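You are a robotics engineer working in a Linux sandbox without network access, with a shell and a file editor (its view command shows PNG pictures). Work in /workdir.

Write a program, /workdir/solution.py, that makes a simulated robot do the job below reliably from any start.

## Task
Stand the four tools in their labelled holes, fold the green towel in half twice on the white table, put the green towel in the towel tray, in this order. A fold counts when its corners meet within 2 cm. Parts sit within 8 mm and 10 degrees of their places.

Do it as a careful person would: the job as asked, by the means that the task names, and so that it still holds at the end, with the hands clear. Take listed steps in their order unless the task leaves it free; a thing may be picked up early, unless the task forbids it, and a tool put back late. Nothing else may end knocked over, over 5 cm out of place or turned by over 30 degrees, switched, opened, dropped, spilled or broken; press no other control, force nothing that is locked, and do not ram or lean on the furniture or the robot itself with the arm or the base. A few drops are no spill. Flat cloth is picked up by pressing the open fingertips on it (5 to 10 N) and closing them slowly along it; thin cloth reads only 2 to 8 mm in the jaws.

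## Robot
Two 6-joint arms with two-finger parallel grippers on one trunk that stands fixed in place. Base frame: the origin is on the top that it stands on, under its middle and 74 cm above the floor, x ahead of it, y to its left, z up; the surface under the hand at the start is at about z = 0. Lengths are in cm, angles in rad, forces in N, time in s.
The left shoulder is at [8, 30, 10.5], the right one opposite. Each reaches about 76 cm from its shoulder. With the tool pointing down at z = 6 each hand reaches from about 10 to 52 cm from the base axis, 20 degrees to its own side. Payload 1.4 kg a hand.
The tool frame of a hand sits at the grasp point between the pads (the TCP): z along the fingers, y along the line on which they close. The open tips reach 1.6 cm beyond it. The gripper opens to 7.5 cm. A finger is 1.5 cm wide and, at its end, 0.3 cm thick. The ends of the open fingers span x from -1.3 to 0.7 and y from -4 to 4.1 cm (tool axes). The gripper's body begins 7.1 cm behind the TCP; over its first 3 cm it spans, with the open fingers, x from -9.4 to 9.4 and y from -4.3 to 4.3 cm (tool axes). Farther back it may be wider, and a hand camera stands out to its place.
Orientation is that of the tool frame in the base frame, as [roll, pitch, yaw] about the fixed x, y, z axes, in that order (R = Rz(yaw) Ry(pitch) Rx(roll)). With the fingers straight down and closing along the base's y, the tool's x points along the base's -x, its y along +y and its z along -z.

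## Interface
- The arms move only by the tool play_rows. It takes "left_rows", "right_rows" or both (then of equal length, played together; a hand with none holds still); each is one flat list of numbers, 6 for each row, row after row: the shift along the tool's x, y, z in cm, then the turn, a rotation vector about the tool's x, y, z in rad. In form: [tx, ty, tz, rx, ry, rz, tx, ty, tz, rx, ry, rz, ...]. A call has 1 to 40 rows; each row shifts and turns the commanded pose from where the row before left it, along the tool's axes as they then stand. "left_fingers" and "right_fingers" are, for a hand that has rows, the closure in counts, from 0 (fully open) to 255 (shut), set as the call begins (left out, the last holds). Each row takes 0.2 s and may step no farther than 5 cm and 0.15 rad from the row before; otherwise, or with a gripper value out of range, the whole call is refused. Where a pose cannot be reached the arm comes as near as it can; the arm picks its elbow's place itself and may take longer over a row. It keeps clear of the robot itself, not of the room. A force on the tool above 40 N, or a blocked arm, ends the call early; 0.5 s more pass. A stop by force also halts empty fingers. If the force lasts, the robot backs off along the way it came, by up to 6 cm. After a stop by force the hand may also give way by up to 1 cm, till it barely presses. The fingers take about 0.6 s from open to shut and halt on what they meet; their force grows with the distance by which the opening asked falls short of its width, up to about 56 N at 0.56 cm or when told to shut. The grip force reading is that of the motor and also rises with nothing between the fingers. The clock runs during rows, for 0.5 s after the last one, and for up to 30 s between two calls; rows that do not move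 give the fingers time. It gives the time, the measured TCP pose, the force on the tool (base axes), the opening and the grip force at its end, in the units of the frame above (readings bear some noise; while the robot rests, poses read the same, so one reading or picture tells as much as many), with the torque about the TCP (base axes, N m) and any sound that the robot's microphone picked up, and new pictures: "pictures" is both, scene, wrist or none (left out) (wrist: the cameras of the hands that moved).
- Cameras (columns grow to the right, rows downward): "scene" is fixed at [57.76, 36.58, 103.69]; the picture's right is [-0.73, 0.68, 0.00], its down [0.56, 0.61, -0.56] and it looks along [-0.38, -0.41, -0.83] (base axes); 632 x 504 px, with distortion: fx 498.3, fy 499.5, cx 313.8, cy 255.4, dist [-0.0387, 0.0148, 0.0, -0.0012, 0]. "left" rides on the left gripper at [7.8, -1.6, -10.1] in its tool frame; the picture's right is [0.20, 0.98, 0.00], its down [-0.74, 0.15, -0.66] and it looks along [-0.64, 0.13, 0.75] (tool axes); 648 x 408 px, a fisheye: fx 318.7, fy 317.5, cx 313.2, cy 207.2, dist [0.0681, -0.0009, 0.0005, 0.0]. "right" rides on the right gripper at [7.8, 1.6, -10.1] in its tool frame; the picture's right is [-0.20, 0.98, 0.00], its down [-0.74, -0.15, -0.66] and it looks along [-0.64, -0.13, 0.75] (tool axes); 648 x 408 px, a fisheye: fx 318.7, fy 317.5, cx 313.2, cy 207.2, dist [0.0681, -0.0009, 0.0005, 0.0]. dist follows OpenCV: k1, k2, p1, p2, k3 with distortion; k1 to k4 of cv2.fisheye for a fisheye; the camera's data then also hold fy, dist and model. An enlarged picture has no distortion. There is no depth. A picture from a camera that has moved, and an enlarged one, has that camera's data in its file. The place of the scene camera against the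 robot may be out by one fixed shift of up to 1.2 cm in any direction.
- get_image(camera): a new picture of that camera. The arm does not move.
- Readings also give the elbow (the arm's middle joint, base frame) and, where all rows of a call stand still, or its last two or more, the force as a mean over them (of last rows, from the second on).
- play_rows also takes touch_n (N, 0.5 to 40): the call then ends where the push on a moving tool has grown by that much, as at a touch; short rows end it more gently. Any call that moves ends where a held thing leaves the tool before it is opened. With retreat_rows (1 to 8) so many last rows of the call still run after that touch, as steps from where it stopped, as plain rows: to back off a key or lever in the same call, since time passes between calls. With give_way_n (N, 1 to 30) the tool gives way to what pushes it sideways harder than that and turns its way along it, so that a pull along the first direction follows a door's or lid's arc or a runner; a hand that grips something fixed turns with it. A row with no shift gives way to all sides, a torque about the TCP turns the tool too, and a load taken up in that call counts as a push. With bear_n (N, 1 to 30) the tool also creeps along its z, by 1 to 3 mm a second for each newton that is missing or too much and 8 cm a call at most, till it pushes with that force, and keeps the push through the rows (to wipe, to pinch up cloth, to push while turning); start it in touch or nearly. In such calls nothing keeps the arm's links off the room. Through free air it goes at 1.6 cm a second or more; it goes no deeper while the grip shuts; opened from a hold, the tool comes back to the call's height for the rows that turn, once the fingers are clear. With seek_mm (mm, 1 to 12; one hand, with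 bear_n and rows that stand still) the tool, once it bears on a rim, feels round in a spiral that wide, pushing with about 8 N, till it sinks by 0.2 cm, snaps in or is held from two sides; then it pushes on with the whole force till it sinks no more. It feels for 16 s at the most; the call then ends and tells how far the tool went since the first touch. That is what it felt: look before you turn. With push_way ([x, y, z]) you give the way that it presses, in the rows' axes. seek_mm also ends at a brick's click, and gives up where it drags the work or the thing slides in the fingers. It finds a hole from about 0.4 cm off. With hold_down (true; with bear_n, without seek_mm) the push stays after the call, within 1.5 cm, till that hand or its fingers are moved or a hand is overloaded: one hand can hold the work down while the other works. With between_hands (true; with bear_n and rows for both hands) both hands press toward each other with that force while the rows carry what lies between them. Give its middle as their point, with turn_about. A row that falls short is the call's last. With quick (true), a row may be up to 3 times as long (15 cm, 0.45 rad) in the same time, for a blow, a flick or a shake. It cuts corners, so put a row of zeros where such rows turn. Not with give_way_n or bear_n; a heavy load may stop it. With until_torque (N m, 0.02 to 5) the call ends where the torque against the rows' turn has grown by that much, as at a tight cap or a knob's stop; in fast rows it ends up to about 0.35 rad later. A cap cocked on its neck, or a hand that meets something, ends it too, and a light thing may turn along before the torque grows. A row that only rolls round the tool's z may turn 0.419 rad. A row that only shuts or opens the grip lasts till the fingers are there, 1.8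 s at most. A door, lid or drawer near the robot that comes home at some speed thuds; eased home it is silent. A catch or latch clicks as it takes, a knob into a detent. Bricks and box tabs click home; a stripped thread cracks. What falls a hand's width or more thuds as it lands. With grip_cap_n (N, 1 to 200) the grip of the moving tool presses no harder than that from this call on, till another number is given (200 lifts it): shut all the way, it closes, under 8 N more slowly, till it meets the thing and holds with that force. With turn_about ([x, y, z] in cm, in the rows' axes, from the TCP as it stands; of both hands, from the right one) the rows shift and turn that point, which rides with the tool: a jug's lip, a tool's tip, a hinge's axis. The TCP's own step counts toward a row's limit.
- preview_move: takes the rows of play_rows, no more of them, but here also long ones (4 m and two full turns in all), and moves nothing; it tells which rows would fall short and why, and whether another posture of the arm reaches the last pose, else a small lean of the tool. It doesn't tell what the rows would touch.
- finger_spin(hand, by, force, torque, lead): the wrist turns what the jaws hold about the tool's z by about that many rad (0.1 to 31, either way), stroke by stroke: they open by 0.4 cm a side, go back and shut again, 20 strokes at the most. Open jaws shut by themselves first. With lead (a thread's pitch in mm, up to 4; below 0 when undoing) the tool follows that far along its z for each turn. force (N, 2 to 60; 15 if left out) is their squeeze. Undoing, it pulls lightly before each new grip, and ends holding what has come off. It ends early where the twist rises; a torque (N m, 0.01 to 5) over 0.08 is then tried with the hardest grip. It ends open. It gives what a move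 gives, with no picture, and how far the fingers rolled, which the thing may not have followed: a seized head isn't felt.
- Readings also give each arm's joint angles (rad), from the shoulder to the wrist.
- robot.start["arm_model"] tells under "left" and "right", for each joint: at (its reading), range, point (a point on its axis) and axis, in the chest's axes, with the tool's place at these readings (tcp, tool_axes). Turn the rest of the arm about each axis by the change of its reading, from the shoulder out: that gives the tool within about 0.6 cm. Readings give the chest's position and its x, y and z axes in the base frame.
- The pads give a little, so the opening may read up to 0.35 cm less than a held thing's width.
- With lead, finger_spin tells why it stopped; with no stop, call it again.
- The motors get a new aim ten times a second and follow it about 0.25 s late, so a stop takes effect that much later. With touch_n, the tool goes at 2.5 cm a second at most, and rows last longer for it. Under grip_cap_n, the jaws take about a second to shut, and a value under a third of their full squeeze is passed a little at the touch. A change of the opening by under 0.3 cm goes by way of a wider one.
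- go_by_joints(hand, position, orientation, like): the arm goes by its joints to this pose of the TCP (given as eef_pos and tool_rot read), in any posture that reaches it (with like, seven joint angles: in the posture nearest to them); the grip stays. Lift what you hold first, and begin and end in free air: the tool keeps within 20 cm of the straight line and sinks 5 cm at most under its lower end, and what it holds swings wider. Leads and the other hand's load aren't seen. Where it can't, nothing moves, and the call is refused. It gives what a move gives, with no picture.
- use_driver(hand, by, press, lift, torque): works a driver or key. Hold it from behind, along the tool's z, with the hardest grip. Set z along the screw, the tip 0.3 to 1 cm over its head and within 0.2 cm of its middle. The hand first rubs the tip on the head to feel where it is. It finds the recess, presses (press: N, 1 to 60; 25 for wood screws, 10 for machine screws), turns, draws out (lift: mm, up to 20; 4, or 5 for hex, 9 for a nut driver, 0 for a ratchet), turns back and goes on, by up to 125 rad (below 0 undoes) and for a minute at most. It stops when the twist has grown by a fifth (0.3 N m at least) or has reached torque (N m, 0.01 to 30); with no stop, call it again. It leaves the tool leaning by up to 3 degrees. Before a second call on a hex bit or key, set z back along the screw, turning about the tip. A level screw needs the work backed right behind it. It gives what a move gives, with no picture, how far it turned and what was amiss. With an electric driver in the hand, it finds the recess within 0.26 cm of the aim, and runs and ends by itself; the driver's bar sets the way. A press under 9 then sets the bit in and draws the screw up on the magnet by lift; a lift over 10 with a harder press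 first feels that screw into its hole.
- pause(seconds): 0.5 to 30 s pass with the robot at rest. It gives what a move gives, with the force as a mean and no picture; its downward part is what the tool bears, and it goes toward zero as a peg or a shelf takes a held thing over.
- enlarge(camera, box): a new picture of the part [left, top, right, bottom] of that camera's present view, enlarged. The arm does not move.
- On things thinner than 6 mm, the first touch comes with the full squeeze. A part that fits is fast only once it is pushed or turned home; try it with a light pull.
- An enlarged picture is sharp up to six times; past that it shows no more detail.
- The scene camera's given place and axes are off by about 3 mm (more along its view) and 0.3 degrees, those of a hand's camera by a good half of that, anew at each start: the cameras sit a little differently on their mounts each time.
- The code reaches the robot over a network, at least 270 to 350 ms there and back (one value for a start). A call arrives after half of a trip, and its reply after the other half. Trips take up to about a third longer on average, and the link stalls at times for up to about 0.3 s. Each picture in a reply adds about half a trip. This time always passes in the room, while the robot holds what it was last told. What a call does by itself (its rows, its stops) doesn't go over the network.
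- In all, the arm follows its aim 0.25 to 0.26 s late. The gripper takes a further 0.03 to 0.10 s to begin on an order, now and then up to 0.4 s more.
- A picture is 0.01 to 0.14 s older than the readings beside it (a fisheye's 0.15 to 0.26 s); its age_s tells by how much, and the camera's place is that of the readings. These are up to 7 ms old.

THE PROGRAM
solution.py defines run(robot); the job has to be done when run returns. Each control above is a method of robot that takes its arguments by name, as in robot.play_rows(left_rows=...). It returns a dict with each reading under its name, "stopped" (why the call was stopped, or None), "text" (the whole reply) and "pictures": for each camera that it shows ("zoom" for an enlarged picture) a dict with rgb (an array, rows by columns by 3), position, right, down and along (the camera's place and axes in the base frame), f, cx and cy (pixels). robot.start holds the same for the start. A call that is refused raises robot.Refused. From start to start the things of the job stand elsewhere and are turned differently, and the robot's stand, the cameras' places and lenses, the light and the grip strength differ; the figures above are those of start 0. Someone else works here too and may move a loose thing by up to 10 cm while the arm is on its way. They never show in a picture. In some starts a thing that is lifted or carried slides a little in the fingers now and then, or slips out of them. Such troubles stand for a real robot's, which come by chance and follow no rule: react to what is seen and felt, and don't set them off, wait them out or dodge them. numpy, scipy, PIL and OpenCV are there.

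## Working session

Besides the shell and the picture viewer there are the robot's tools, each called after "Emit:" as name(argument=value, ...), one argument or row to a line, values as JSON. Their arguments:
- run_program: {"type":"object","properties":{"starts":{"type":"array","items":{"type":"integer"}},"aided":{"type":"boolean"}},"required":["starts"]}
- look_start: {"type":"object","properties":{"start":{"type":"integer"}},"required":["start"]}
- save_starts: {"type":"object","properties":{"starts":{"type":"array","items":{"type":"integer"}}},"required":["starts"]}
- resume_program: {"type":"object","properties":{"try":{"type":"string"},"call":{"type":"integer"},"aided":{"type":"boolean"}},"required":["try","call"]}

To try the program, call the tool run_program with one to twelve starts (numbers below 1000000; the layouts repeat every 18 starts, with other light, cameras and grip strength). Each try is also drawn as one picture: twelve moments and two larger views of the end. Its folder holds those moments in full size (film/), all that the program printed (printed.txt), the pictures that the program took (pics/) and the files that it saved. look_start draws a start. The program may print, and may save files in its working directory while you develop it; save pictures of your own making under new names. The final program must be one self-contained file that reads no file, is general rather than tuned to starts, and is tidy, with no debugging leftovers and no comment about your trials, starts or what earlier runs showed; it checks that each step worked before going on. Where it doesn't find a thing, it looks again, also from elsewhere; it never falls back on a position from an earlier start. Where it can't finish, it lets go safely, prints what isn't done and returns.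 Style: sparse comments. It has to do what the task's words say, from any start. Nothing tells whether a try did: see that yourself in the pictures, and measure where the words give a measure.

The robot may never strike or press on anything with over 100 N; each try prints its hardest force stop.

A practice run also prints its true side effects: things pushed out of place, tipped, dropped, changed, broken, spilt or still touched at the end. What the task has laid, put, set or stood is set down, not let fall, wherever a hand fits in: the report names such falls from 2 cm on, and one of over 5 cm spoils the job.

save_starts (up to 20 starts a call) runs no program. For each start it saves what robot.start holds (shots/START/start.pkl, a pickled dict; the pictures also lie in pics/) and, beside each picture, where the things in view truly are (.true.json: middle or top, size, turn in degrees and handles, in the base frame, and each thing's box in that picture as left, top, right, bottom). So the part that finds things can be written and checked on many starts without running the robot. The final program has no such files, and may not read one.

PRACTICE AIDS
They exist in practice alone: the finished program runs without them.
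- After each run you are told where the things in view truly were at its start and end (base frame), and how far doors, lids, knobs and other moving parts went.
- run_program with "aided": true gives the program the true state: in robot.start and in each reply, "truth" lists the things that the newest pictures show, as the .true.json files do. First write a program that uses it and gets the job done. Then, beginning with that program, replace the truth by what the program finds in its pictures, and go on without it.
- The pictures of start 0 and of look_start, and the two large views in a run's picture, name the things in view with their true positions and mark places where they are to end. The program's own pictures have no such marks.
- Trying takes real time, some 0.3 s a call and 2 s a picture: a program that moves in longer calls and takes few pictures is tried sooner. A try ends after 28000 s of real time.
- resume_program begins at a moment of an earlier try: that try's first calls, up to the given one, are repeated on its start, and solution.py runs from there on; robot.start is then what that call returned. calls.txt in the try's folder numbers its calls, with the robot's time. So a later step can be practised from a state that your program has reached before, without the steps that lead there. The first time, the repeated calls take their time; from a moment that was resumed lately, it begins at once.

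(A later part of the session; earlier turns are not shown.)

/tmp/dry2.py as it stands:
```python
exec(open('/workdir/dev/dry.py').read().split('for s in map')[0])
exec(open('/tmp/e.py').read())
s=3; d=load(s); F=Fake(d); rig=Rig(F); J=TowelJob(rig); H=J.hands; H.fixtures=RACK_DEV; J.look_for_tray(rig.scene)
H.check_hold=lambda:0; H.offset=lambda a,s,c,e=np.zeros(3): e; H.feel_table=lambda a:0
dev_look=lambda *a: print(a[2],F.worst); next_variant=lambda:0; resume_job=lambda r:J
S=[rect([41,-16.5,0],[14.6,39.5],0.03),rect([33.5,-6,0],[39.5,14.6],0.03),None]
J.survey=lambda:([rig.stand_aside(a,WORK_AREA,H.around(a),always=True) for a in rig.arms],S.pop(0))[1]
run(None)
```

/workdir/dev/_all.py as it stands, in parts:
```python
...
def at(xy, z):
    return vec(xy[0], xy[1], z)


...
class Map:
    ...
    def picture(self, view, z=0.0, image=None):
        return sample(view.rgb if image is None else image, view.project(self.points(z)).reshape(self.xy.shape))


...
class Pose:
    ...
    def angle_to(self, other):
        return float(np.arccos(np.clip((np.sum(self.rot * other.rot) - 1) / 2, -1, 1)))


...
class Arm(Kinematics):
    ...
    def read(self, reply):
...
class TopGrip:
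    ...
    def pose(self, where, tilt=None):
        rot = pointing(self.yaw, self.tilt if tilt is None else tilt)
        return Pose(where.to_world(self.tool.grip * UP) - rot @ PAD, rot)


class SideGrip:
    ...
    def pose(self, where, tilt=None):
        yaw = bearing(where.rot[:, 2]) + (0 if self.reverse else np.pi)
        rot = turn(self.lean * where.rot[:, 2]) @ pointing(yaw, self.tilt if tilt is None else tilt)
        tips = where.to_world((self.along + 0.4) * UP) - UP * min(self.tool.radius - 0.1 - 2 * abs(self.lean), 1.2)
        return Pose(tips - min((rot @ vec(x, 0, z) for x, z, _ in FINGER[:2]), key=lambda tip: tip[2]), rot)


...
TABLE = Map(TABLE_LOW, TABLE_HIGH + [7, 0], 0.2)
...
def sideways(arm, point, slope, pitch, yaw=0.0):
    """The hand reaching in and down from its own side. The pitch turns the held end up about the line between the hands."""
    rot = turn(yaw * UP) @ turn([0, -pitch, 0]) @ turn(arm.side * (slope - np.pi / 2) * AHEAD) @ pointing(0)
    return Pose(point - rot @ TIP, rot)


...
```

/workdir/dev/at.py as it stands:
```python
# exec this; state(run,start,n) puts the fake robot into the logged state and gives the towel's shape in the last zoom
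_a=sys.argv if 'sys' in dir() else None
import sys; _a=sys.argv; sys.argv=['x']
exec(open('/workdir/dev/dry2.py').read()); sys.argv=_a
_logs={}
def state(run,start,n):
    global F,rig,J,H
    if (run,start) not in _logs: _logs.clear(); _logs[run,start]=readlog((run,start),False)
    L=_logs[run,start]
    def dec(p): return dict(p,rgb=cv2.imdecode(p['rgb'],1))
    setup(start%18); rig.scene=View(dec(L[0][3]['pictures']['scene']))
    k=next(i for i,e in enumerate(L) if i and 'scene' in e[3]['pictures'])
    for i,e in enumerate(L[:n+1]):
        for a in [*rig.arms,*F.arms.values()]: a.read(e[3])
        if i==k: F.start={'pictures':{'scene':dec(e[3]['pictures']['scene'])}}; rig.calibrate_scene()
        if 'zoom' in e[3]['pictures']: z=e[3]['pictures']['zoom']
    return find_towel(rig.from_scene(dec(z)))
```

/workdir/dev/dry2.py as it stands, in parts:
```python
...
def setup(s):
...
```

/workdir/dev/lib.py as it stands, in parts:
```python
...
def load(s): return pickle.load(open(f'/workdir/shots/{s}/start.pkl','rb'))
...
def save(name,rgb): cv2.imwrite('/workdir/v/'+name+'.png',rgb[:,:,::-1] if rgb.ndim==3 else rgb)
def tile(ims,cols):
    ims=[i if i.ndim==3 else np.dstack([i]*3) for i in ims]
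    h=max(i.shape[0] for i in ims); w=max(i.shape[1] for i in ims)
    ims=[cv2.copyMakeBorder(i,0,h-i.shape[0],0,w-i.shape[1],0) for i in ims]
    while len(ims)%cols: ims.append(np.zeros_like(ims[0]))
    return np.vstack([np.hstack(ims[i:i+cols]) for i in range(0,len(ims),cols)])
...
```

```bash
cd /workdir && cat dev/log.py; cat src/20_arm.py
```

```text
import pickle as _pk, time as _tm, os as _os, traceback as _tb
np.set_printoptions(precision=2, suppress=True, linewidth=200)
TRUTH = {}
class Logged:
    def __init__(self, robot):
        self._r = robot; self.start = robot.start; self.Refused = robot.Refused; self.n = 0
        self.f = open('log.pkl', 'wb'); self._put('start', {}, robot.start); self.clock = 0
    def _put(self, name, kw, r):
        for t in r.get('truth') or []: TRUTH[t['name']] = t
        self.clock = r.get('clock', getattr(self, 'clock', 0))
        rr = dict(r)
        rr['pictures'] = {c: {**p, 'rgb': cv2.imencode('.png', p['rgb'], [cv2.IMWRITE_PNG_COMPRESSION, 1])[1]} for c, p in (r.get('pictures') or {}).items()}
        _pk.dump((self.n, name, kw, rr), self.f); self.f.flush()
    def __getattr__(self, name):
        def f(**kw):
            self.n += 1
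            r = getattr(self._r, name)(**kw)
            self._put(name, kw, r)
            short = [l for l in r['text'].split('\n') if 'out of reach' in l or 'sound' in l or 'left the' in l]
            if (r['stopped'] and 'touch_n' not in kw) or short: print('   !', self.n, r['stopped'], short)
            return r
        return f
def note(*a):
    print('[%d %.0fs]' % (ROBOT.n, ROBOT.clock), *[round(float(x), 3) if isinstance(x, (float, np.floating)) else x for x in a])
def towel_truth():
    t = TRUTH.get('green towel')
    return (t['own_corners'], t['lies_open'], t['top_z']) if t else None
def truth_of(tool):
    for k, t in TRUTH.items():
        if tool.name in k: return t['centre'], t['tilt'], t['foot_top_z'][0]
def dev_setup(robot):
    if 'scene' not in robot.start['pictures']: robot.start['pictures'] = robot.get_image(camera='scene')['pictures']
    rig = Rig(robot)
    if robot.start['clock'] < 1: rig.move({a: [a.eased(a.pose.raised(h)) for h in (3, 6)] for a in rig.arms})
    for a in rig.arms:
        if a.opening > 1.5: rig.stand_aside(a, [a.base + [x, y, 0] for x in (-3, 3) for y in (-9, -6, 6, 9)])
    rig.calibrate_scene()
    return rig
RACK_DEV = [rod([15.5, y, 0], [15.5, y, h], r) for y, h, r in ((-53.2, 10.5, 1.8), (-48.4, 8.5, 1.3), (-43.8, 7, 1), (-39.3, 12.6, 1.2))] + [block(Pose([15.5, -46.45, 0], np.eye(3)), RACK_SOLIDS[1][0])]

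def show(s):
    cs = s.corners(); note(round(s.area), [(np.round(c.pos[:2], 1).tolist(), round(np.degrees(c.angle))) for c in cs], towel_truth()); return cs
def dev_hands(rig):
    H = Hands(rig); H.obstacles = RACK_DEV
    for a in rig.arms: H.yaws[a] = a.joints[0] - a.joints[5]
    return H
VERBOSE = False
def cdiff():
    if not towel_truth(): return ['']
    c = np.array(towel_truth()[0]); return c[1] - c[0], c[2] - c[3], c[3] - c[0], 'max %.1f %.1f' % (cdist(c[:, :2], c[:, :2]).max(), cdist(c, c).max())
COLLECT = False; EXACT = [False]; STOP_AT = None; MAX_HUNTS = 99
class Stop(BaseException): pass
def dev_pics(rig, arms, what):
    if COLLECT and EXACT[0]:
        for a in arms: rig.hand_view(a)
        note('pics', what, [tip_of(a) for a in arms], towel_truth())
        if what == 'shut': EXACT[0] = False
def dev_hover(H, pinches, way, d):
    EXACT[0] = True
    if not COLLECT: return
    for a, p in pinches.items():
        for s in (-1, 1):
            try:
                H.rig.travel(Space(a, H.around(a), 4.5), reaching(a, p.point + s * d * way + 3.5 * UP, p.yaw), jaws=p.jaws, rest=1); H.rig.hand_view(a); note('pics hover', a.name, s)
            except Failed as e: print('hover', e)
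def dev_stage(job):
    note('==', job.steps[job.stage].__name__, job.tries)
    if job.stage == STOP_AT or job.tries[0] > MAX_HUNTS or _tm.time() - T0 > MAX_REAL: raise Stop()
def tail(extra=''):
    print(' ' * 1700); print(extra, towel_truth(), cdiff()[-1] if towel_truth() else '')
P = {}
def spread4():
    if not towel_truth(): return ['']
    c = np.array(towel_truth()[0]); return 'rel', (c - c.mean(0)).round(1).tolist(), 'max %.1f %.1f' % (cdist(c[:, :2], c[:, :2]).max(), cdist(c, c).max())
_note = note
def note(*a):
    import io, contextlib
    b = io.StringIO()
    with contextlib.redirect_stdout(b): _note(*a)
    import re
    print(re.sub(r'(\d\.\d{3})\d+', r'\1', b.getvalue().replace('np.float64', '').replace('array', '').rstrip()))
def C(): return np.array(towel_truth()[0])
def Cs(): return C().round(1).tolist() if towel_truth() else ''
T0 = _tm.time(); MAX_REAL = 2400
def dev_look(H, arms, what):
    if VERBOSE:
        for a in arms: H.rig.hand_view(a)
        if VERBOSE > 1: H.rig.zoom(box_corners(at(TRUTH['green towel']['centre'], 2), [12, 13, 2]))
    note(what, [tip_of(a).round(1).tolist() for a in arms], Cs())
TRAYS = [(28.4,19.9),(28.8,22.7),(31,21.3),(28.2,20.7),(30,16.4),(32.7,21.3),(32.5,20.6),(27.2,21.5),(33,21.9),(33.7,18.7),(31.5,18.1),(27.2,22),(29.1,18.9),(27.1,22.9),(32.7,19.7),(26.6,19.6),(33.5,18.3),(27.1,19.1)]
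VARIANTS = {}
def pick_variant():
    if 'tray' in TRUTH:
        P.update(VARIANTS.get(int(np.argmin(cdist([TRUTH['tray']['top'][:2]], TRAYS))), {})); print('VARIANT', P)
class Pose:
    def __init__(self, pos, rot):
        self.pos, self.rot = np.array(pos, float), np.array(rot, float)

    def moved(self, shift):
        return Pose(self.pos + shift, self.rot)

    def raised(self, height):
        return self.moved(UP * height)

    def turned(self, rotation, about):
        return Pose(about + rotation @ (self.pos - about), rotation @ self.rot)

    def to_world(self, points):
        return np.asarray(points, float) @ self.rot.T + self.pos

    def to_local(self, points):
        return (np.asarray(points, float) - self.pos) @ self.rot

    def toward(self, other, part):
        swing = turn(part * rotvec(self.rot.T @ other.rot))
        return Pose(self.pos + part * (other.pos - self.pos), self.rot @ swing)

    def angle_to(self, other):
        return float(np.arccos(np.clip((np.sum(self.rot * other.rot) - 1) / 2, -1, 1)))


def pointing(yaw, tilt=0.0):
    """Fingers down and tipped forward by tilt, the hand camera looking along yaw."""
    return turn(UP * yaw) @ turn([0, -tilt, 0]) @ np.diag([-1.0, 1.0, -1.0])


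class Kinematics:
    """Joints: base yaw, shoulder, elbow and wrist pitch, wrist yaw, roll."""

    UPPER_ARM, FOREARM, FOREARM_BEND, WRIST = 26.4, np.hypot(24.5, 6.0), np.arctan2(6.0, 24.5), 7.4
    SHOULDER, STRAIGHTEST_ELBOW, STIFFNESS = vec(2.0, 10.5), -0.8, 8000.0
    WRIST_TO_TCP = vec(4.4, 0.0, 16.63)
    LEVEL_TOOL = np.array([[0.0, 0, 1], [0, 1, 0], [-1, 0, 0]])
    USED = [0, 1, 3, 4, 5, 6]
    ZERO = vec(0, 0, np.pi / 2, 0, np.pi / 2, 0)

    def __init__(self, model):
        self.base = at(model["point"][0], 0.0)
        self.side, sense = np.sign(self.base[1]), np.sign(model["axis"][0][2])
        self.sign = vec(sense, 1, 1, 1, sense, sense)
        self.low, self.high = np.sort([self.from_reading(end) for end in np.transpose(model["range"])], 0)
        self.low[2] = max(self.low[2], self.STRAIGHTEST_ELBOW)

    def from_reading(self, angles):
        return (np.asarray(angles, float)[self.USED] - self.ZERO) * self.sign

    def chain(self, q):
        """Shoulder, elbow, wrist pitch joint and wrist centre."""
        slopes = [np.pi / 2 - q[1], self.FOREARM_BEND - q[1] - q[2], -q[1] - q[2] - q[3]]
        links = vec(self.UPPER_ARM, self.FOREARM, self.WRIST)[:, None] * np.c_[np.cos(slopes), np.sin(slopes)]
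        plane = np.cumsum(np.vstack([self.SHOULDER, links]), 0)
        return self.base + plane[:, :1] * heading(q[0]) + plane[:, 1:] * UP

    def forward(self, q):
        rot = turn(UP * q[0]) @ turn([0, sum(q[1:4]), 0]) @ turn(-UP * q[4]) @ turn([q[5], 0, 0]) @ self.LEVEL_TOOL
        return Pose(self.chain(q)[-1] + rot @ self.WRIST_TO_TCP, rot)

    def inverse(self, pose):
        wrist = pose.pos - pose.rot @ self.WRIST_TO_TCP - self.base
        yaw = bearing(wrist)
        m = turn(-UP * yaw) @ pose.rot @ self.LEVEL_TOOL.T
        pitch = np.arctan2(-m[2, 0], m[0, 0])
        reach = vec(norm(wrist[:2]), wrist[2]) - self.SHOULDER - self.WRIST * vec(np.cos(pitch), -np.sin(pitch))
        a, b, c = self.UPPER_ARM, self.FOREARM, norm(reach)
        if not 3 < c < a + b:
            return None
        shoulder = np.pi / 2 - bearing(reach) - np.arccos((a * a + c * c - b * b) / (2 * a * c))
        elbow = np.pi / 2 + self.FOREARM_BEND - np.arccos((a * a + b * b - c * c) / (2 * a * b))
        return vec(yaw, shoulder, elbow, pitch - shoulder - elbow, -np.arcsin(np.clip(m[1, 0], -1, 1)),
                   np.arctan2(-m[1, 2], m[1, 1]))

    def margin(self, pose):
        """Radians left to the nearest joint limit; below zero the pose is out of reach."""
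        q = self.inverse(pose)
        return -1.0 if q is None else float(min((q - self.low).min(), (self.high - q).min()))

    def eased(self, pose, spare=0.05, pivot=(0, 0, 0), level=(0, 0, 0)):
        """The pose, tipped outward just enough to be within reach and little along the direction to be kept level."""
        outward = heading(bearing(pose.to_world(-self.WRIST_TO_TCP) - self.base))
        axis = unit(np.cross(outward - 0.6 * (outward @ level) * np.asarray(level), UP))
        for angle in np.arange(0, 1.9, 0.035):
            tipped = pose.turned(turn(axis * angle), pose.to_world(pivot))
            if self.margin(tipped) >= spare:
                return tipped
        return None

    def braced(self, pose, force):
        """What to command so that the soft shoulder and elbow hold the pose while it presses down with this force."""
        q = self.inverse(pose)
        levers = (pose.pos - self.chain(q)[:2]) @ heading(q[0])
        return self.forward(q + np.r_[0, force * levers / self.STIFFNESS, 0, 0, 0])

    def sweep(self, start, goal):
        """Poses along the straight way of the joints, both ends included."""
        count = int(max(norm(goal.pos - start.pos) / 2.0, start.angle_to(goal) / 0.1)) + 2
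        return [self.forward(q) for q in np.linspace(self.inverse(start), self.inverse(goal), count)]
```

```bash
cd /workdir && cat dev/lib.py | head -60; python3 - <<'E'
import pickle,glob
import numpy as np
for s in range(18):
    d=pickle.load(open(f'/workdir/shots/{s}/start.pkl','rb')); print(s,np.round(d['pictures']['scene']['position'],0),end='; ')
E
grep -h "drawn in\|hanging \[\] \|lower \[" runs/068_start{72,73,74,76,78,79,80,82}/notes.txt | cut -c1-200 | sed 's/  */ /g; s/, /,/g' | head -120
```

```text
import glob,pickle,json,os,sys
_src=''.join(open(f).read() for f in sorted(glob.glob('/workdir/src/*.py')))
exec(compile(_src,'/workdir/dev/_all.py','exec'))
open('/workdir/dev/_all.py','w').write(_src)
np.set_printoptions(precision=2,suppress=True,linewidth=200)
def load(s): return pickle.load(open(f'/workdir/shots/{s}/start.pkl','rb'))
def truth(s,cam='scene'): return {t['name']:t for t in json.load(open(f'/workdir/shots/{s}/pics/000_{cam}.true.json'))['things']}
def pic(path):
    d=json.load(open(path[:-4]+'.json')); d['rgb']=cv2.imread(path)[:,:,::-1].copy(); return d
def save(name,rgb): cv2.imwrite('/workdir/v/'+name+'.png',rgb[:,:,::-1] if rgb.ndim==3 else rgb)
def tile(ims,cols):
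    ims=[i if i.ndim==3 else np.dstack([i]*3) for i in ims]
    h=max(i.shape[0] for i in ims); w=max(i.shape[1] for i in ims)
    ims=[cv2.copyMakeBorder(i,0,h-i.shape[0],0,w-i.shape[1],0) for i in ims]
    while len(ims)%cols: ims.append(np.zeros_like(ims[0]))
    return np.vstack([np.hstack(ims[i:i+cols]) for i in range(0,len(ims),cols)])
def poly(im,px,col=(255,0,0),closed=True,th=1):
    cv2.polylines(im,[np.round(np.clip(px,-3000,3000)*16).astype(np.int32)],closed,col,th,cv2.LINE_AA,4)
def note(*a): print(*a)
def rundir(k): return glob.glob('/workdir/runs/%03d_*'%k)[0] if isinstance(k,int) else '/workdir/runs/%03d_start%d'%k
def readlog(k,decode=True):
    out=[]
    with open(rundir(k)+'/log.pkl','rb') as f:
        while True:
            try: e=pickle.load(f)
            except Exception: break
            if decode:
                for p in e[3]['pictures'].values(): p['rgb']=cv2.imdecode(p['rgb'],1)
            out.append(e)
    return out
def tr(r): return {t['name']:t for t in r.get('truth') or []}
def label(im,s): cv2.putText(im,str(s),(4,16),0,0.55,(255,0,0),2); return im
def hview(L,n,side='right'):
    v=View(L[n][3]['pictures'][side]); m=n
    while side+'_eef_pos' not in L[m][3]: m-=1
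    arm=Arm(side,L[0][3]); arm.read(L[m][3]); o=arm.opening
    v.blind=grown(np.any([v.covered_by(arm.pose.to_world(p)) for p in [finger_points(o,1),finger_points(o,-1),PALM]],0),5)
    return v,arm
def crop(v,pts,draw,scale=3,pad=25,mask=None):
    px=v.project(pts); lo=np.maximum(px.min(0)-pad,0).astype(int); hi=np.minimum(px.max(0)+pad,v.size).astype(int)
    im=v.rgb[lo[1]:hi[1],lo[0]:hi[0]]; im=np.clip(im*(190/np.percentile(v.rgb,90)),0,255).astype(np.uint8)
    im=cv2.resize(im,None,fx=scale,fy=scale,interpolation=cv2.INTER_CUBIC)
    if mask is not None:
        m=cv2.resize(mask[lo[1]:hi[1],lo[0]:hi[0]].astype(np.uint8),None,fx=scale,fy=scale,interpolation=cv2.INTER_NEAREST)
        cv2.drawContours(im,cv2.findContours(m,cv2.RETR_LIST,cv2.CHAIN_APPROX_NONE)[0],-1,(0,255,0),1)
    for p in draw: poly(im,(cv2.convexHull(v.project(p).astype(np.float32))[:,0]-lo+0.5)*scale-0.5,(0,0,255))
    return im
class Fake:
    """kinematics only"""
    def __init__(s,d):
        s.start=d; s.arms={n:Arm(n,d) for n in ('left','right')}; s.rows=0; s.worst=9
    def get_image(s,camera): return {'pictures':s.start['pictures']}
    def play_rows(s,**k):
        r={'stopped':None}
        for n,a in s.arms.items():
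            for row in np.reshape(k.get(n+'_rows',[]),(-1,6)):
                a.pose=Pose(a.pose.to_world(row[:3]),a.pose.rot@turn(row[3:])); s.rows+=1; s.worst=min(s.worst,a.margin(a.pose))
            if n+'_fingers' in k: a.opening=7.5*(1-k[n+'_fingers']/255)
            q=np.zeros(7); q[a.USED]=a.inverse(a.pose)*a.sign+a.ZERO
            r.update({n+'_eef_pos':a.pose.pos,n+'_tool_rot':Rotation.from_matrix(a.pose.rot).as_euler('xyz'),n+'_joint angles':q,n+'_ft_force':[0,0,0],n+'_torque':[0,0,0],n+'_gripper_width':a.opening})
0 [ 58.  37. 104.]; 1 [ 91. -27.  94.]; 2 [22. 63. 97.]; 3 [ 68. -51. 104.]; 4 [126. -22. 106.]; 5 [ 91. -45.  87.]; 6 [102. -11.  81.]; 7 [ 99. -33.  82.]; 8 [111.  20. 118.]; 9 [15. 60. 99.]; 10 [24. 64. 95.]; 11 [ 90. -40.  90.]; 12 [93.  2. 90.]; 13 [102. -24.  81.]; 14 [103. -12.  78.]; 15 [56. 59. 88.]; 16 [96.  4. 85.]; 17 [67. 35. 99.]; [354 842s] hanging [] [[54.1,-36.7,29.3],[52.7,-38.7,0.5],[47.7,-1.0,0.1],[53.7,0.7,27.8]]
[355 850s] drawn in [] [[30.3,-36.7,14.0],[47.7,-38.8,0.1],[49.8,0.2,0.7],[30.2,0.9,13.5]]
[356 850s] lower [([49.73,0.55,0. ]),([ 47.58,-38.24,0. ])] [([ 2.2 ,-1.1 ,0.11]),([ 0.1,-0.9,0.1])]
[357 857s] hanging [] [[54.0,-36.8,29.5],[52.5,-38.8,0.3],[52.1,0.4,-1.6],[53.3,0.6,28.1]]
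[358 865s] drawn in [] [[30.3,-36.6,13.7],[47.9,-38.7,0.1],[50.0,0.4,0.7],[30.2,1.0,13.2]]
[359 865s] lower [([49.99,0.74,0. ]),([ 47.86,-38.24,0. ])] [([ 2.47,-1.05,0.11]),([ 0.37,-1.03,0.1 ])]
[435 1022s] hanging [] [[48.3,-38.0,0.1],[54.2,-36.5,28.8],[54.5,-0.5,28.1],[49.0,0.8,0.1]]
[436 1030s] drawn in [] [[48.2,-37.9,0.1],[30.0,-36.7,13.8],[31.3,0.0,13.1],[48.5,1.3,0.3]]
[437 1030s] lower [([48.33,1.55,0. ]),([ 48.15,-37.62,0. ])] [([ 0.89,-0.16,0.15]),([ 1.03,-0.11,0.08])]
[523 1209s] hanging [] [[54.6,-16.1,1.1],[53.5,-16.0,1.4],[54.1,-11.1,40.1],[54.7,-10.5,39.7]]
[525 1220s] drawn in [] [[45.3,-15.6,0.3],[45.3,-15.5,0.1],[23.7,-11.6,18.1],[23.7,-10.9,17.4]]
[526 1220s] lower [([46.12,-0.75,0. ]),([ 45.41,-15.32,0. ])] [([-0.48,-2.18,0.1 ]),([-2.88,-2.93,0.01])]
[527 1228s] hanging [] [[55.3,-15.7,0.6],[53.6,-16.0,0.8],[54.1,-11.3,39.5],[54.7,-10.7,39.2]]
[529 1238s] drawn in [] [[45.9,-15.3,0.3],[45.9,-15.2,0.1],[24.0,-11.7,17.9],[23.9,-11.1,17.2]]
[530 1238s] lower [([46.56,-0.31,0. ]),([ 45.95,-15.11,0. ])] [([-0.04,-1.65,0.1 ]),([-2.34,-2.56,0.01])]
[400 892s] hanging [] [[45.6,0.4,0.4],[53.5,0.5,27.0],[54.7,-36.6,26.9],[46.8,-37.6,0.1]]
[401 899s] drawn in [] [[41.2,0.2,0.6],[29.8,1.2,12.9],[29.6,-36.7,13.4],[44.0,-37.6,0.1]]
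[402 899s] lower [([44.11,-2.41,0. ]),([ 46.7 ,-37.24,0. ])] [([-3.66,-4.53,-0.08]),([-0.71,0.56,-0.2 ])]
[403 906s] hanging [] [[49.0,1.6,0.3],[52.9,0.4,28.3],[54.4,-37.3,27.4],[49.0,-37.1,0.1]]
[404 914s] drawn in [] [[50.5,2.3,0.1],[29.7,1.5,12.6],[30.0,-36.5,12.7],[51.2,-36.5,0.7]]
[405 914s] lower [([50.57,2.39,0. ]),([ 51.52,-36.42,0. ])] [([ 2.8 ,-0.16,-0.08]),([ 4.11,1.1 ,-0.2 ])]
[484 1068s] hanging [] [[53.9,-0.3,26.8],[47.5,1.4,0.1],[47.0,-37.4,0.5],[54.1,-36.8,27.2]]
[485 1076s] drawn in [] [[29.8,0.0,11.9],[51.3,0.7,-0.9],[50.7,-38.8,0.1],[29.6,-36.8,13.6]]
[486 1076s] lower [([51.23,0.93,0. ]),([ 50.06,-38.49,0. ])] [([ 3.03,-0.72,-0.06]),([ 3.07,-0.7 ,-0.19])]
[487 1082s] hanging [] [[53.8,-0.5,27.8],[50.8,1.6,-1.0],[54.6,-37.9,-2.1],[53.9,-37.3,27.5]]
[488 1090s] drawn in [] [[29.9,0.1,12.0],[51.6,1.6,-2.4],[51.4,-37.9,-2.7],[29.9,-36.5,13.1]]
[489 1090s] lower [([53.87,1.81,0. ]),([ 54.07,-37.02,0. ])] [([ 5.67,0.07,-0.06]),([ 7.08,0.46,-0.19])]
[544 1201s] hanging [] [[47.6,1.6,0.1],[53.9,0.3,27.6],[54.2,-37.1,27.3],[48.2,-37.3,0.1]]
[545 1209s] drawn in [] [[49.7,1.3,0.1],[29.7,0.7,12.9],[29.9,-36.9,13.7],[49.6,-37.8,0.4]]
[546 1209s] lower [([49.94,1.41,0. ]),([ 49.72,-37.62,0. ])] [([ 1.62,-0.63,-0.05]),([ 2.73,0.27,-0.2 ])]
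[547 1215s] hanging [] [[50.7,1.6,0.1],[53.4,0.3,28.3],[53.9,-37.4,27.8],[50.0,-37.5,0.1]]
[548 1224s] drawn in [] [[51.2,1.7,-1.1],[30.1,0.9,12.5],[29.8,-36.8,13.3],[51.2,-37.6,0.4]]
[549 1224s] lower [([52.61,1.93,0. ]),([ 51.5 ,-37.42,0. ])] [([ 4.3 ,-0.34,-0.05]),([ 4.51,0.3 ,-0.2 ])]
[586 1296s] hanging [] [[53.7,0.1,26.9],[47.6,0.5,0.3],[47.0,-38.5,0.2],[54.2,-37.0,27.9]]
[587 1303s] drawn in [] [[29.8,0.5,12.5],[49.7,0.7,0.1],[48.9,-38.7,0.1],[30.5,-36.8,13.9]]
[588 1303s] lower [([50.18,0.84,0. ]),([ 49.06,-38.69,0. ])] [([ 2.27,-1.22,-0.06]),([ 1.89,-0.79,-0.19])]
[589 1310s] hanging [] [[53.3,-0.3,28.0],[49.8,0.9,0.1],[49.1,-38.7,0.1],[53.9,-37.5,27.9]]
[590 1318s] drawn in [] [[29.7,0.5,11.9],[47.8,0.9,0.1],[44.9,-38.5,0.1],[30.2,-36.8,13.5]]
[591 1318s] lower [([48.17,1.09,0. ]),([ 45.18,-37.74,0. ])] [([ 0.26,-0.91,-0.06]),([-2. ,0.22,-0.19])]
[298 687s] hanging [] [[54.3,-0.1,28.2],[48.2,-1.0,0.1],[50.3,-39.3,0.8],[53.1,-36.7,30.1]]
[299 694s] drawn in [] [[30.6,0.0,13.6],[50.1,-2.3,0.1],[45.7,-41.1,0.1],[29.1,-37.4,14.4]]
[300 694s] lower [([ 35.1 ,-18.03,0. ]),([ 34.53,-33.79,0. ])] [([-12.68,-19.07,0.32]),([-11.78,4.18,0.11])]
[301 701s] hanging [] [[53.9,0.0,28.4],[52.2,-0.5,-1.0],[49.8,-39.8,1.2],[52.5,-37.2,30.6]]
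[302 709s] drawn in [] [[30.8,0.2,13.1],[50.8,-2.2,0.0],[46.3,-41.1,0.1],[29.3,-37.2,14.2]]
[303 709s] lower [([ 35.58,-18.03,0. ]),([ 34.5 ,-37.27,0. ])] [([-12.2 ,-19.31,0.32]),([-11.81,0.58,0.11])]
[382 887s] hanging [] [[49.5,1.1,0.1],[54.8,-0.6,27.3],[53.0,-36.4,29.0],[49.0,-36.8,0.2]]
[383 895s] drawn in [] [[48.7,0.8,0.1],[30.8,-0.9,12.9],[28.6,-37.2,14.3],[48.0,-38.1,0.1]]
[384 895s] lower [([ 34.64,-18.03,0. ]),([ 33.45,-41.59,0. ])] [([-12.81,-18.99,0.29]),([-12.77,-3.78,0.12])]
[385 902s] hanging [] [[50.8,0.7,0.2],[54.3,-0.8,28.0],[52.4,-37.0,30.7],[51.2,-38.7,1.3]]
[386 910s] drawn in [] [[48.8,1.5,0.1],[31.1,-0.6,12.6],[28.9,-37.0,13.9],[48.5,-37.6,0.5]]
[387 910s] lower [([ 34.9 ,-18.03,0. ]),([ 36.31,-21.72,0. ])] [([-12.55,-19.36,0.29]),([-9.91,15.91,0.12])]
[465 1086s] hanging [] [[54.7,-0.4,27.8],[50.0,-0.8,1.1],[48.7,-38.7,0.2],[52.6,-36.4,29.2]]
[466 1094s] drawn in [] [[30.9,-0.6,13.4],[50.0,-2.6,0.1],[46.5,-41.2,0.1],[28.9,-37.4,14.5]]
[467 1094s] lower [([ 34.05,-18.03,0. ]),([ 36.62,-19.12,0. ])] [([-13.47,-18.97,0.3 ]),([-10.56,19.15,0.11])]
[468 1100s] hanging [] [[54.1,-0.6,28.5],[53.4,-1.4,-0.3],[48.5,-39.6,1.5],[52.1,-37.4,30.5]]
[469 1108s] drawn in [] [[31.0,-0.3,12.9],[50.7,-2.4,0.0],[46.9,-41.1,0.1],[29.0,-37.2,14.2]]
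[470 1108s] lower [([ 34.02,-18.03,0. ]),([ 36.52,-19.96,0. ])] [([-13.5 ,-19.26,0.3 ]),([-10.66,18.1 ,0.11])]
[548 1286s] hanging [] [[49.5,0.3,0.1],[55.1,-0.6,26.6],[53.5,-36.4,29.7],[53.2,-38.0,0.4]]
[549 1293s] drawn in [] [[48.2,0.9,0.1],[30.1,-0.9,12.3],[29.4,-37.0,13.6],[47.6,-37.9,0.6]]
[550 1293s] lower [([ 35.09,-18.03,0. ]),([ 34.75,-32.73,0. ])] [([-12.27,-19.24,0.32]),([-11.41,5.17,0.11])]
[551 1300s] hanging [] [[52.2,1.1,0.3],[54.6,-0.6,27.3],[52.9,-36.5,30.5],[53.6,-38.1,1.2]]
[552 1308s] drawn in [] [[48.3,1.4,0.1],[30.3,-0.7,12.0],[29.6,-36.8,13.2],[48.1,-37.5,0.7]]
[553 1308s] lower [([ 32.97,-18.03,0. ]),([ 35.17,-31.47,0. ])] [([-14.38,-19.48,0.32]),([-11. ,6.25,0.11])]
[259 559s] hanging [] [[49.3,2.0,0.1],[53.1,0.5,28.2],[54.3,-36.7,27.8],[47.4,-36.6,0.1]]
[260 566s] drawn in [] [[47.8,2.3,0.1],[30.0,0.9,13.9],[29.2,-36.7,13.5],[48.6,-36.7,0.1]]
[261 566s] lower [([47.71,2.71,0. ]),([ 48.53,-36.76,0. ])] [([0.6 ,0.93,0.27]),([1.77,1.01,0.17])]
[345 738s] hanging [] [[54.2,-10.6,38.3],[53.9,-10.9,38.4],[49.8,-13.0,0.1],[53.9,-12.2,-1.2]]
[347 748s] drawn in [] [[22.7,-11.6,17.8],[22.8,-11.8,18.2],[47.3,-14.7,0.1],[47.7,-14.3,0.4]]
[348 748s] lower [([48.04,0.36,0. ]),([ 47.65,-14.51,0. ])] [([ 0.8 ,-1. ,0.26]),([-0.1 ,-1.68,0.12])]
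[435 909s] hanging [] [[43.8,-11.6,22.0],[43.7,-11.9,22.5],[43.6,-11.8,21.9],[43.9,-11.5,21.9]]
[241 493s] hanging [] [[55.0,-36.9,27.4],[49.4,-36.4,0.1],[50.1,1.7,0.5],[53.2,0.4,29.1]]
[242 500s] drawn in [] [[30.1,-36.8,13.6],[49.3,-38.0,0.1],[49.0,1.3,0.1],[30.1,0.3,13.8]]
[243 500s] lower [([49.43,1.4 ,0. ]),([ 49.71,-37.84,0. ])] [([ 1.46,-0.17,-0.05]),([2.17,0.34,0.17])]
[244 507s] hanging [] [[54.3,-37.2,28.0],[49.3,-35.5,0.4],[49.1,1.9,0.6],[52.6,0.4,29.7]]
[245 515s] drawn in [] [[30.0,-36.6,13.3],[52.1,-38.1,-2.0],[50.6,1.3,-2.7],[30.6,0.4,13.5]]
[246 515s] lower [([52.41,1.44,0. ]),([ 53.47,-37.82,0. ])] [([ 4.44,-0.18,-0.05]),([5.92,0.08,0.17])]
[587 1268s] hanging [] [[52.9,0.2,28.6],[47.9,0.2,0.4],[50.4,-38.7,0.1],[54.8,-36.3,27.4]]
[588 1276s] drawn in [] [[29.3,0.2,13.8],[47.5,-0.4,0.1],[45.9,-39.6,0.3],[30.3,-36.2,13.6]]
[589 1276s] lower [([47.5 ,-0.44,0. ]),([ 46.11,-39.55,0. ])] [([ 0.75,-1.82,-0.09]),([-2.24,-1.51,0.22])]
[590 1283s] hanging [] [[52.5,0.0,29.1],[49.9,0.1,0.4],[52.0,-39.1,0.3],[54.9,-36.6,28.0]]
[591 1291s] drawn in [] [[29.7,0.4,13.3],[48.6,-0.6,0.1],[46.3,-39.8,0.2],[30.3,-36.1,13.3]]
[592 1291s] lower [([48.59,-0.53,0. ]),([ 46.55,-39.64,0. ])] [([ 1.84,-2.05,-0.09]),([-1.8 ,-1.7 ,0.22])]
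[191 420s] hanging [] [[53.3,-36.2,28.5],[50.6,-39.0,0.8],[47.5,0.2,0.4],[53.6,0.2,27.9]]
[192 428s] drawn in [] [[29.9,-37.0,12.9],[47.3,-39.1,0.7],[48.6,0.2,0.1],[30.1,0.4,13.3]]
[193 428s] lower [([48.83,-0. ,0. ]),([ 47.52,-39.17,0. ])] [([ 1.62,-1.21,0.25]),([ 0.11,-0.9 ,-0.26])]
[296 629s] hanging [] [[49.5,-11.5,0.2],[54.3,-11.0,-0.2],[53.7,-10.4,39.5],[53.0,-11.2,39.1]]
[298 640s] drawn in [] [[45.3,-11.6,0.1],[45.5,-11.1,0.3],[22.4,-10.6,17.5],[21.8,-11.3,17.9]]
[299 640s] lower [([45.96,3.17,0. ]),([ 45.63,-11.73,0. ])] [([-1.09,1.69,0.24]),([-1. ,1.14,-0.25])]
[363 760s] hanging [] [[43.3,-12.3,22.1],[43.5,-12.1,22.2],[44.9,-10.9,22.0],[44.7,-11.4,22.7]]
[225 490s] hanging [] [[48.6,-1.2,0.1],[53.6,0.4,27.7],[54.8,-36.9,28.9],[52.0,-38.0,-0.4]]
[226 498s] drawn in [] [[49.6,1.0,0.1],[30.0,0.3,13.0],[30.0,-36.9,14.1],[49.6,-38.2,0.1]]
[227 498s] lower [([49.7,0.8,0. ]),([ 49.73,-37.94,0. ])] [([ 2.07,-0.65,-0.04]),([ 2.02,-0.18,0.4 ])]
[228 505s] hanging [] [[52.0,0.1,-0.9],[53.3,0.2,28.5],[54.7,-37.1,29.0],[54.5,-37.9,-0.7]]
[229 513s] drawn in [] [[50.5,1.0,0.1],[30.2,0.6,12.5],[29.9,-36.5,13.9],[50.0,-38.3,0.1]]
[230 513s] lower [([50.65,0.98,0. ]),([ 50.08,-38.17,0. ])] [([ 3.02,-0.76,-0.04]),([ 2.37,-0.79,0.4 ])]
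[307 667s] hanging [] [[53.6,0.6,28.3],[47.4,0.3,0.1],[49.3,-38.4,0.1],[54.8,-37.1,28.8]]
[308 675s] drawn in [] [[30.4,0.4,13.3],[50.2,-0.2,0.1],[48.5,-39.1,0.1],[30.1,-36.9,14.1]]
[309 675s] lower [([50.32,-0. ,0. ]),([ 48.62,-39.17,0. ])] [([ 2.07,-1.52,-0.04]),([ 1.75,-1.41,0.38])]
[310 682s] hanging [] [[53.1,0.3,29.1],[52.2,0.7,-0.7],[51.4,-38.0,-0.3],[54.2,-37.3,29.0]]
[311 690s] drawn in [] [[30.4,0.5,12.9],[50.6,-0.3,0.1],[48.6,-39.2,0.1],[30.0,-36.9,13.9]]
[312 690s] lower [([50.76,-0.05,0. ]),([ 48.8 ,-39.36,0. ])] [([ 2.52,-1.68,-0.04]),([ 1.94,-1.65,0.38])]
[515 1102s] hanging [] [[53.6,0.0,28.1],[47.2,0.2,0.1],[50.1,-38.5,0.2],[55.0,-36.8,28.8]]
[516 1110s] drawn in [] [[30.1,0.1,13.1],[49.0,0.4,0.1],[48.0,-38.5,0.5],[30.0,-36.9,13.9]]
[517 1110s] lower [([49.13,0.24,0. ]),([ 48. ,-38.88,0. ])] [([ 1.37,-1.26,-0.03]),([ 0.34,-0.73,0.39])]
[605 1288s] hanging [] [[54.6,-11.2,38.1],[54.5,-11.5,38.4],[48.8,-13.2,0.1],[48.5,-12.6,0.2]]
[607 1298s] drawn in [] [[22.7,-12.0,17.4],[22.8,-12.3,17.6],[45.8,-14.3,0.5],[45.9,-14.3,0.1]]
[608 1298s] lower [([47.11,0.29,0. ]),([ 46.1 ,-14.38,0. ])] [([ 0.02,-0.98,-0.03]),([-1.48,-1.4 ,0.34])]
[719 1496s] hanging [] [[43.9,-12.2,22.5],[44.2,-11.7,22.0],[43.9,-11.9,21.8],[43.9,-11.8,21.6]]
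[254 548s] hanging [] [[47.9,-38.9,0.5],[52.6,-37.4,28.9],[52.8,0.3,28.3],[46.8,0.1,0.1]]
[255 556s] drawn in [] [[39.6,-38.6,0.2],[29.4,-37.8,13.2],[29.6,0.2,13.8],[40.5,0.5,0.1]]
[256 556s] lower [([44.99,0.58,0. ]),([ 44.01,-38.82,0. ])] [([-1.52,-0.37,0.12]),([-3. ,-0.27,-0.47])]
[257 562s] hanging [] [[49.2,-38.8,0.4],[52.2,-37.4,29.5],[52.5,0.3,29.2],[48.6,0.3,0.2]]
[258 570s] drawn in [] [[48.3,-38.8,0.1],[29.5,-37.7,12.9],[29.5,0.3,13.5],[49.0,0.4,0.2]]
[259 570s] lower [([49.29,0.58,0. ]),([ 48.43,-38.86,0. ])] [([ 2.78,-0.49,0.12]),([ 1.42,-0.48,-0.47])]
[314 682s] hanging [] [[52.9,-36.7,28.4],[50.6,-38.1,0.1],[46.8,0.6,0.1],[52.9,0.5,28.5]]
[315 690s] drawn in [] [[29.0,-37.5,12.6],[48.8,-37.4,0.1],[48.4,1.8,0.1],[29.4,0.4,14.1]]
[316 690s] lower [([48.36,1.72,0. ]),([ 48.91,-37.64,0. ])] [([1.51,0.71,0.1 ]),([ 1.61,0.76,-0.45])]
[421 896s] hanging [] [[49.0,-5.7,0.1],[55.9,-10.3,0.0],[52.5,-12.0,39.2],[52.9,-7.2,28.3]]
[423 907s] drawn in [] [[49.7,-6.4,0.1],[47.7,-12.9,0.1],[21.0,-12.0,17.6],[16.8,-6.6,7.2]]
[424 907s] lower [([49.58,5.16,0. ]),([ 47.22,-13.02,0. ])] [([2.41,3.69,0.12]),([ 1.15,0.33,-0.43])]
```

```bash
cd /workdir && cat dev/dry2.py | head -70; cat > dev/c1.py <<'E'
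import sys; sys.argv=['x']
exec(open('/workdir/dev/dry2.py').read())
setup(3); Cl=J.clamps
for a in rig.arms: a.opening=0.2
def sl(a,p,pitch):
    try:
        q=Cl.pose(a,np.array(p,float),pitch)
        return '%4.2f'%next(s for s in np.arange(0.7,1.5,0.04) if sideways(a,np.array(p,float),s,pitch).angle_to(q)<0.01)
    except Failed: return ' -- '
for pitch in (0.45,0.7):
  for z in (10,12,14,16,18):
    print(pitch,z,[sl(rig.right,[x,-36.5,z],pitch)+'/'+sl(rig.left,[x,-1,z],pitch) for x in (23,24,25,26,27,28,29,30)])
for z in (29,30,31,32,33):
    print(z,[sl(rig.right,[x,-36.5,z],1.5)+'/'+sl(rig.left,[x,-1.5,z],1.5) for x in (55,56,57,58,59,60)])
for z in (39,40,41,42):
    print(z,[sl(rig.right,[x,-11,z],1.5)+'/'+sl(rig.left,[x,-1,z],1.5) for x in (54,55,56,57,58)])
E
python3 dev/c1.py
```

```text
exec(open('/workdir/dev/dry.py').read().split('for s in map')[0])
dev_look=lambda *a: 0; show=lambda s:0
def where():
    f=sys._getframe(); n=[]
    while f: n.append(f.f_code.co_name); f=f.f_back
    return '<'.join([x for x in n[4:] if x not in('go','travel','<module>','attempt')][:2])
def setup(s):
    global F,rig,J,H
    d=load(s); F=Fake(d); rig=Rig(F); J=TowelJob(rig); H=J.hands; H.fixtures=RACK_DEV
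    t=truth(s)["tray"]; J.tray=Pose(at(t["top"],0),turn(UP*wrap(np.radians(t["yaw"]-90),np.pi))); J.look_for_tray(rig.scene)
    H.check_hold=lambda:0; H.offset=lambda a,s,c,e=np.zeros(3): e
    def feel(arm,way): rig.go(arm,arm.pose.moved(way*(1.4 if way[2] else tip_of(arm)[0]-51)))
    J.clamps.feel=feel
    rim=J.tray.to_world(QUADRANTS*at(TRAY_HALF,0)+2.3*UP); walls_=[rod(a,b,0.2) for a,b in zip(rim,np.roll(rim,1,0))]; play=F.play_rows
    def pr(**k):
        n=len(k.get('left_rows',k.get('right_rows')))
        for i in range(0,n,6):
            r=play(**{a:(b[i:i+6] if a.endswith('_rows') else b) for a,b in k.items()})
            for a in F.arms.values():
                if a.name+'_rows' in k and a.pose.pos[2]<14 and a.pose.pos[1]>-10:
                    c,rr=hand_balls(a,a.opening); v=min((w(a.pose.to_world(c))-rr).min() for w in walls_); F.rim,F.rimat=min((F.rim,F.rimat),(v,where()))
            (c1,r1),(c2,r2)=(all_balls(a,a.pose) for a in F.arms.values()); F.gap,F.gapat=min((F.gap,F.gapat),((cdist(c1,c2)-r1[:,None]-r2).min(),where()))
        return r
    F.play_rows=pr; F.rim=F.gap=99; F.rimat=F.gapat=''
def attempt(name,f,shapes):
    aside=lambda:[rig.stand_aside(a,WORK_AREA,H.around(a),always=True) for a in rig.arms]
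    J.survey=lambda:(aside(),shapes.pop(0))[1]; J.close_up=lambda s:shapes.pop(0)
    aside(); F.worst=9; F.rows=0; F.rim=F.gap=99
    try: r=f(shapes.pop(0)); aside()
    except Failed as e:
        import traceback; tb=traceback.extract_tb(e.__traceback__); r=(e,[t.name for t in tb][2:])
        t=e.__traceback__
        while t.tb_next: t=t.tb_next
        r=r+tuple(t.tb_frame.f_locals.get(k) for k in ('point','pitch','yaw')); H.holding=set()
    print(name,r,round(F.worst,2),F.rows,'rim %.1f %s gap %.1f %s'%(F.rim,F.rimat,F.gap,F.gapat),end=' | ')
for s in map(int,sys.argv[1:]):
    setup(s); print(s,end=' ')
    attempt('once',J.fold_once,[rect([36,-19,0],[19,39],0.05),rect([43.8,-18.5,0],[19,39]),rect([42.8,-18.5,0],[19,39]),rect([37.5,-18.5,0],[20,39])])
    attempt('short',J.fold_once,[rect([42.8,-18.5,0],[19,39]),rect([34,-18.5,0],[20,39]),rect([34,-18.5,0],[20,39])])
    attempt('twice',J.fold_twice,[rect([41,-17,0],[14.6,39.5],0.03),rect([29.7,-5,0],[39.5,14.6],-.05),rect([33.7,-7,0],[39.5,14.6],.05),rect([32.5,-6,0],[39.5,14.6]),rect([35,-6,0],[26,14.6])])
    attempt('back',lambda s:J.pull_back(s) is not s,[rect([44,-17,0],[16,41],0.2),None])
    attempt('back',lambda s:J.pull_back(s) is not s,[rect([32.5,-6,0],[39.5,14.6]),None])
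    for L,y,sh in ((28,-18.5,rect([42.8,-18.5,0],[19,39])),(38.5,-6,rect([32.5,-6,0],[39.5,14.6]))):
        attempt('letgo',lambda s:(J.clamps.grip(s,J.end_corners(s,s.middle)),J.clamps.carry(([55,y,L],1.5,0)),J.clamps.let_go(),J.clamps.middle())[-1],[sh])
    attempt('put',J.put_away,[rect([38,-6,0],[20,15],0.05),rect([42.3,-6,0],[20,15])]); print()
0.45 10 ['0.98/0.70', '0.94/0.70', '0.90/0.70', '0.90/0.70', '0.86/0.70', '0.86/0.70', '0.82/0.70', '0.82/0.70']
0.45 12 ['1.06/0.70', '1.02/0.70', '1.02/0.70', '0.98/0.70', '0.94/0.70', '0.94/0.70', '0.90/0.70', '0.90/0.70']
0.45 14 ['1.18/0.70', '1.14/0.70', '1.10/0.70', '1.06/0.70', '1.06/0.70', '1.02/0.70', '0.98/0.70', '0.98/0.70']
0.45 16 ['1.30/0.70', '1.26/0.70', '1.22/0.70', '1.18/0.70', '1.14/0.70', '1.10/0.70', '1.10/0.70', '1.06/0.70']
0.45 18 ['1.38/0.70', '1.34/0.70', '1.30/0.70', '1.26/0.70', '1.26/0.70', '1.22/0.70', '1.18/0.70', '1.14/0.70']
0.7 10 ['0.98/0.70', '0.94/0.70', '0.90/0.70', '0.86/0.70', '0.82/0.70', '0.82/0.70', '0.78/0.70', '0.78/0.70']
0.7 12 ['1.06/0.70', '1.02/0.70', '0.98/0.70', '0.94/0.70', '0.90/0.70', '0.86/0.70', '0.86/0.70', '0.82/0.70']
0.7 14 ['1.14/0.70', '1.10/0.70', '1.06/0.70', '1.02/0.70', '0.98/0.70', '0.94/0.70', '0.90/0.70', '0.90/0.70']
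0.7 16 ['1.22/0.70', '1.18/0.70', '1.14/0.70', '1.06/0.70', '1.02/0.70', '1.02/0.70', '0.98/0.70', '0.94/0.70']
0.7 18 ['1.30/0.70', '1.26/0.70', '1.18/0.70', '1.14/0.70', '1.10/0.70', '1.06/0.70', '1.02/0.70', '1.02/0.70']
29 ['0.70/0.70', '0.70/0.70', '0.70/0.70', '0.70/0.70', '0.70/0.70', '0.70/0.70']
30 ['0.70/0.70', '0.70/0.70', '0.70/0.70', '0.70/0.70', '0.70/0.70', '0.70/0.70']
31 ['0.70/0.70', '0.70/0.70', '0.70/0.70', '0.70/0.70', '0.70/0.70', '0.70/0.70']
32 ['0.70/0.70', '0.70/0.70', '0.70/0.70', '0.70/0.70', '0.70/0.70', '0.70/0.70']
33 ['0.70/0.70', '0.70/0.70', '0.70/0.70', '0.70/0.70', '0.70/0.70', '0.70/0.70']
39 ['0.70/0.70', '0.70/0.70', '0.70/0.70', '0.70/0.70', '0.70/0.74']
40 ['0.70/0.70', '0.70/0.70', '0.70/0.70', '0.70/0.74', '0.70/ -- ']
41 ['0.70/0.70', '0.70/0.70', '0.70/0.78', '0.70/ -- ', '0.70/ -- ']
42 ['0.70/0.70', '0.70/0.86', '0.70/ -- ', '0.70/ -- ', '0.74/ -- ']
```

```bash
cd /workdir && python3 dev/lm.py 2 640 full 068_start74 300 384 2>&1 | tail -3; cat dev/lm.py
```

```text
    if '_' in a: run,start=map(int,a.split('_')); P=pics(run,start); continue
                 ^^^^^^^^^
ValueError: invalid literal for int() with base 10: 'start74'
# lm.py run start cols size n1 n2 ... : montage of logged pictures (log call numbers), cropped round the green; n:cam picks the camera
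import sys,cv2,numpy as np,pickle
def pics(run,start):
    out={}
    with open('/workdir/runs/%03d_start%d/log.pkl'%(run,start),'rb') as f:
        while True:
            try: e=pickle.load(f)
            except Exception: break
            if e[3]['pictures']: out[e[0]]=list(e[3]['pictures'].values())[0]['rgb']
    return out
cols,size=int(sys.argv[1]),int(sys.argv[2]); ims=[]; full=False
for a in sys.argv[3:]:
    if a=='full': full=True; continue
    if a=='crop': full=False; continue
    if '_' in a: run,start=map(int,a.split('_')); P=pics(run,start); continue
    n=max(k for k in P if k<=int(a))
    im=cv2.imdecode(P[n],1)[:,:,::-1].copy(); h=cv2.cvtColor(im,cv2.COLOR_BGR2HSV)
    m=cv2.morphologyEx(((h[...,0]>38)&(h[...,0]<70)&(h[...,1]>80)&(h[...,2]>25)).astype(np.uint8),cv2.MORPH_OPEN,np.ones((9,9)))
    if m.any():
        k,lab,st,_=cv2.connectedComponentsWithStats(cv2.dilate(m,np.ones((15,15)))); m=(lab==1+np.argmax(st[1:,4])).astype(np.uint8)
    x,y,w,hh=cv2.boundingRect(m) if m.any() and not full else (20,20,im.shape[1]-40,im.shape[0]-40)
    W=max(w+40,int((hh+40)*4/3)); s=size/W
    o=cv2.warpAffine(cv2.GaussianBlur(im,(0,0),0.45/s) if s<0.8 else im,np.float32([[s,0,size/2-s*(x+w/2)],[0,s,size*3/8-s*(y+hh/2)]]),(size,size*3//4),flags=cv2.INTER_CUBIC)
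    cv2.putText(o,'%d:%d'%(start,n),(4,14),0,0.45,(0,0,255),1); ims.append(o)
while len(ims)%cols: ims.append(np.zeros_like(ims[0]))
cv2.imwrite('/workdir/v/m.png',np.vstack([np.hstack(ims[i:i+cols]) for i in range(0,len(ims),cols)]))
```

```bash
cd /workdir && cat > dev/c2.py <<'E'
exec(open('/workdir/dev/at.py').read())
ims=[]
for n in (300,384):
    s=state(68,74,n); v=s.view
    im=v.rgb.copy(); im[v.blind]=im[v.blind]//2+[60,0,0]; ims.append(cv2.resize(im,(520,400)))
    t=TABLE.picture(v,0.2,v.rgb)[180:,60:400].copy(); t[s.mask[180:,60:400]]//=2; ims.append(cv2.resize(t,None,fx=1.6,fy=1.6))
save('m',tile(ims,2))
E
python3 dev/c2.py | tail -2
```

```text
(no output)
```

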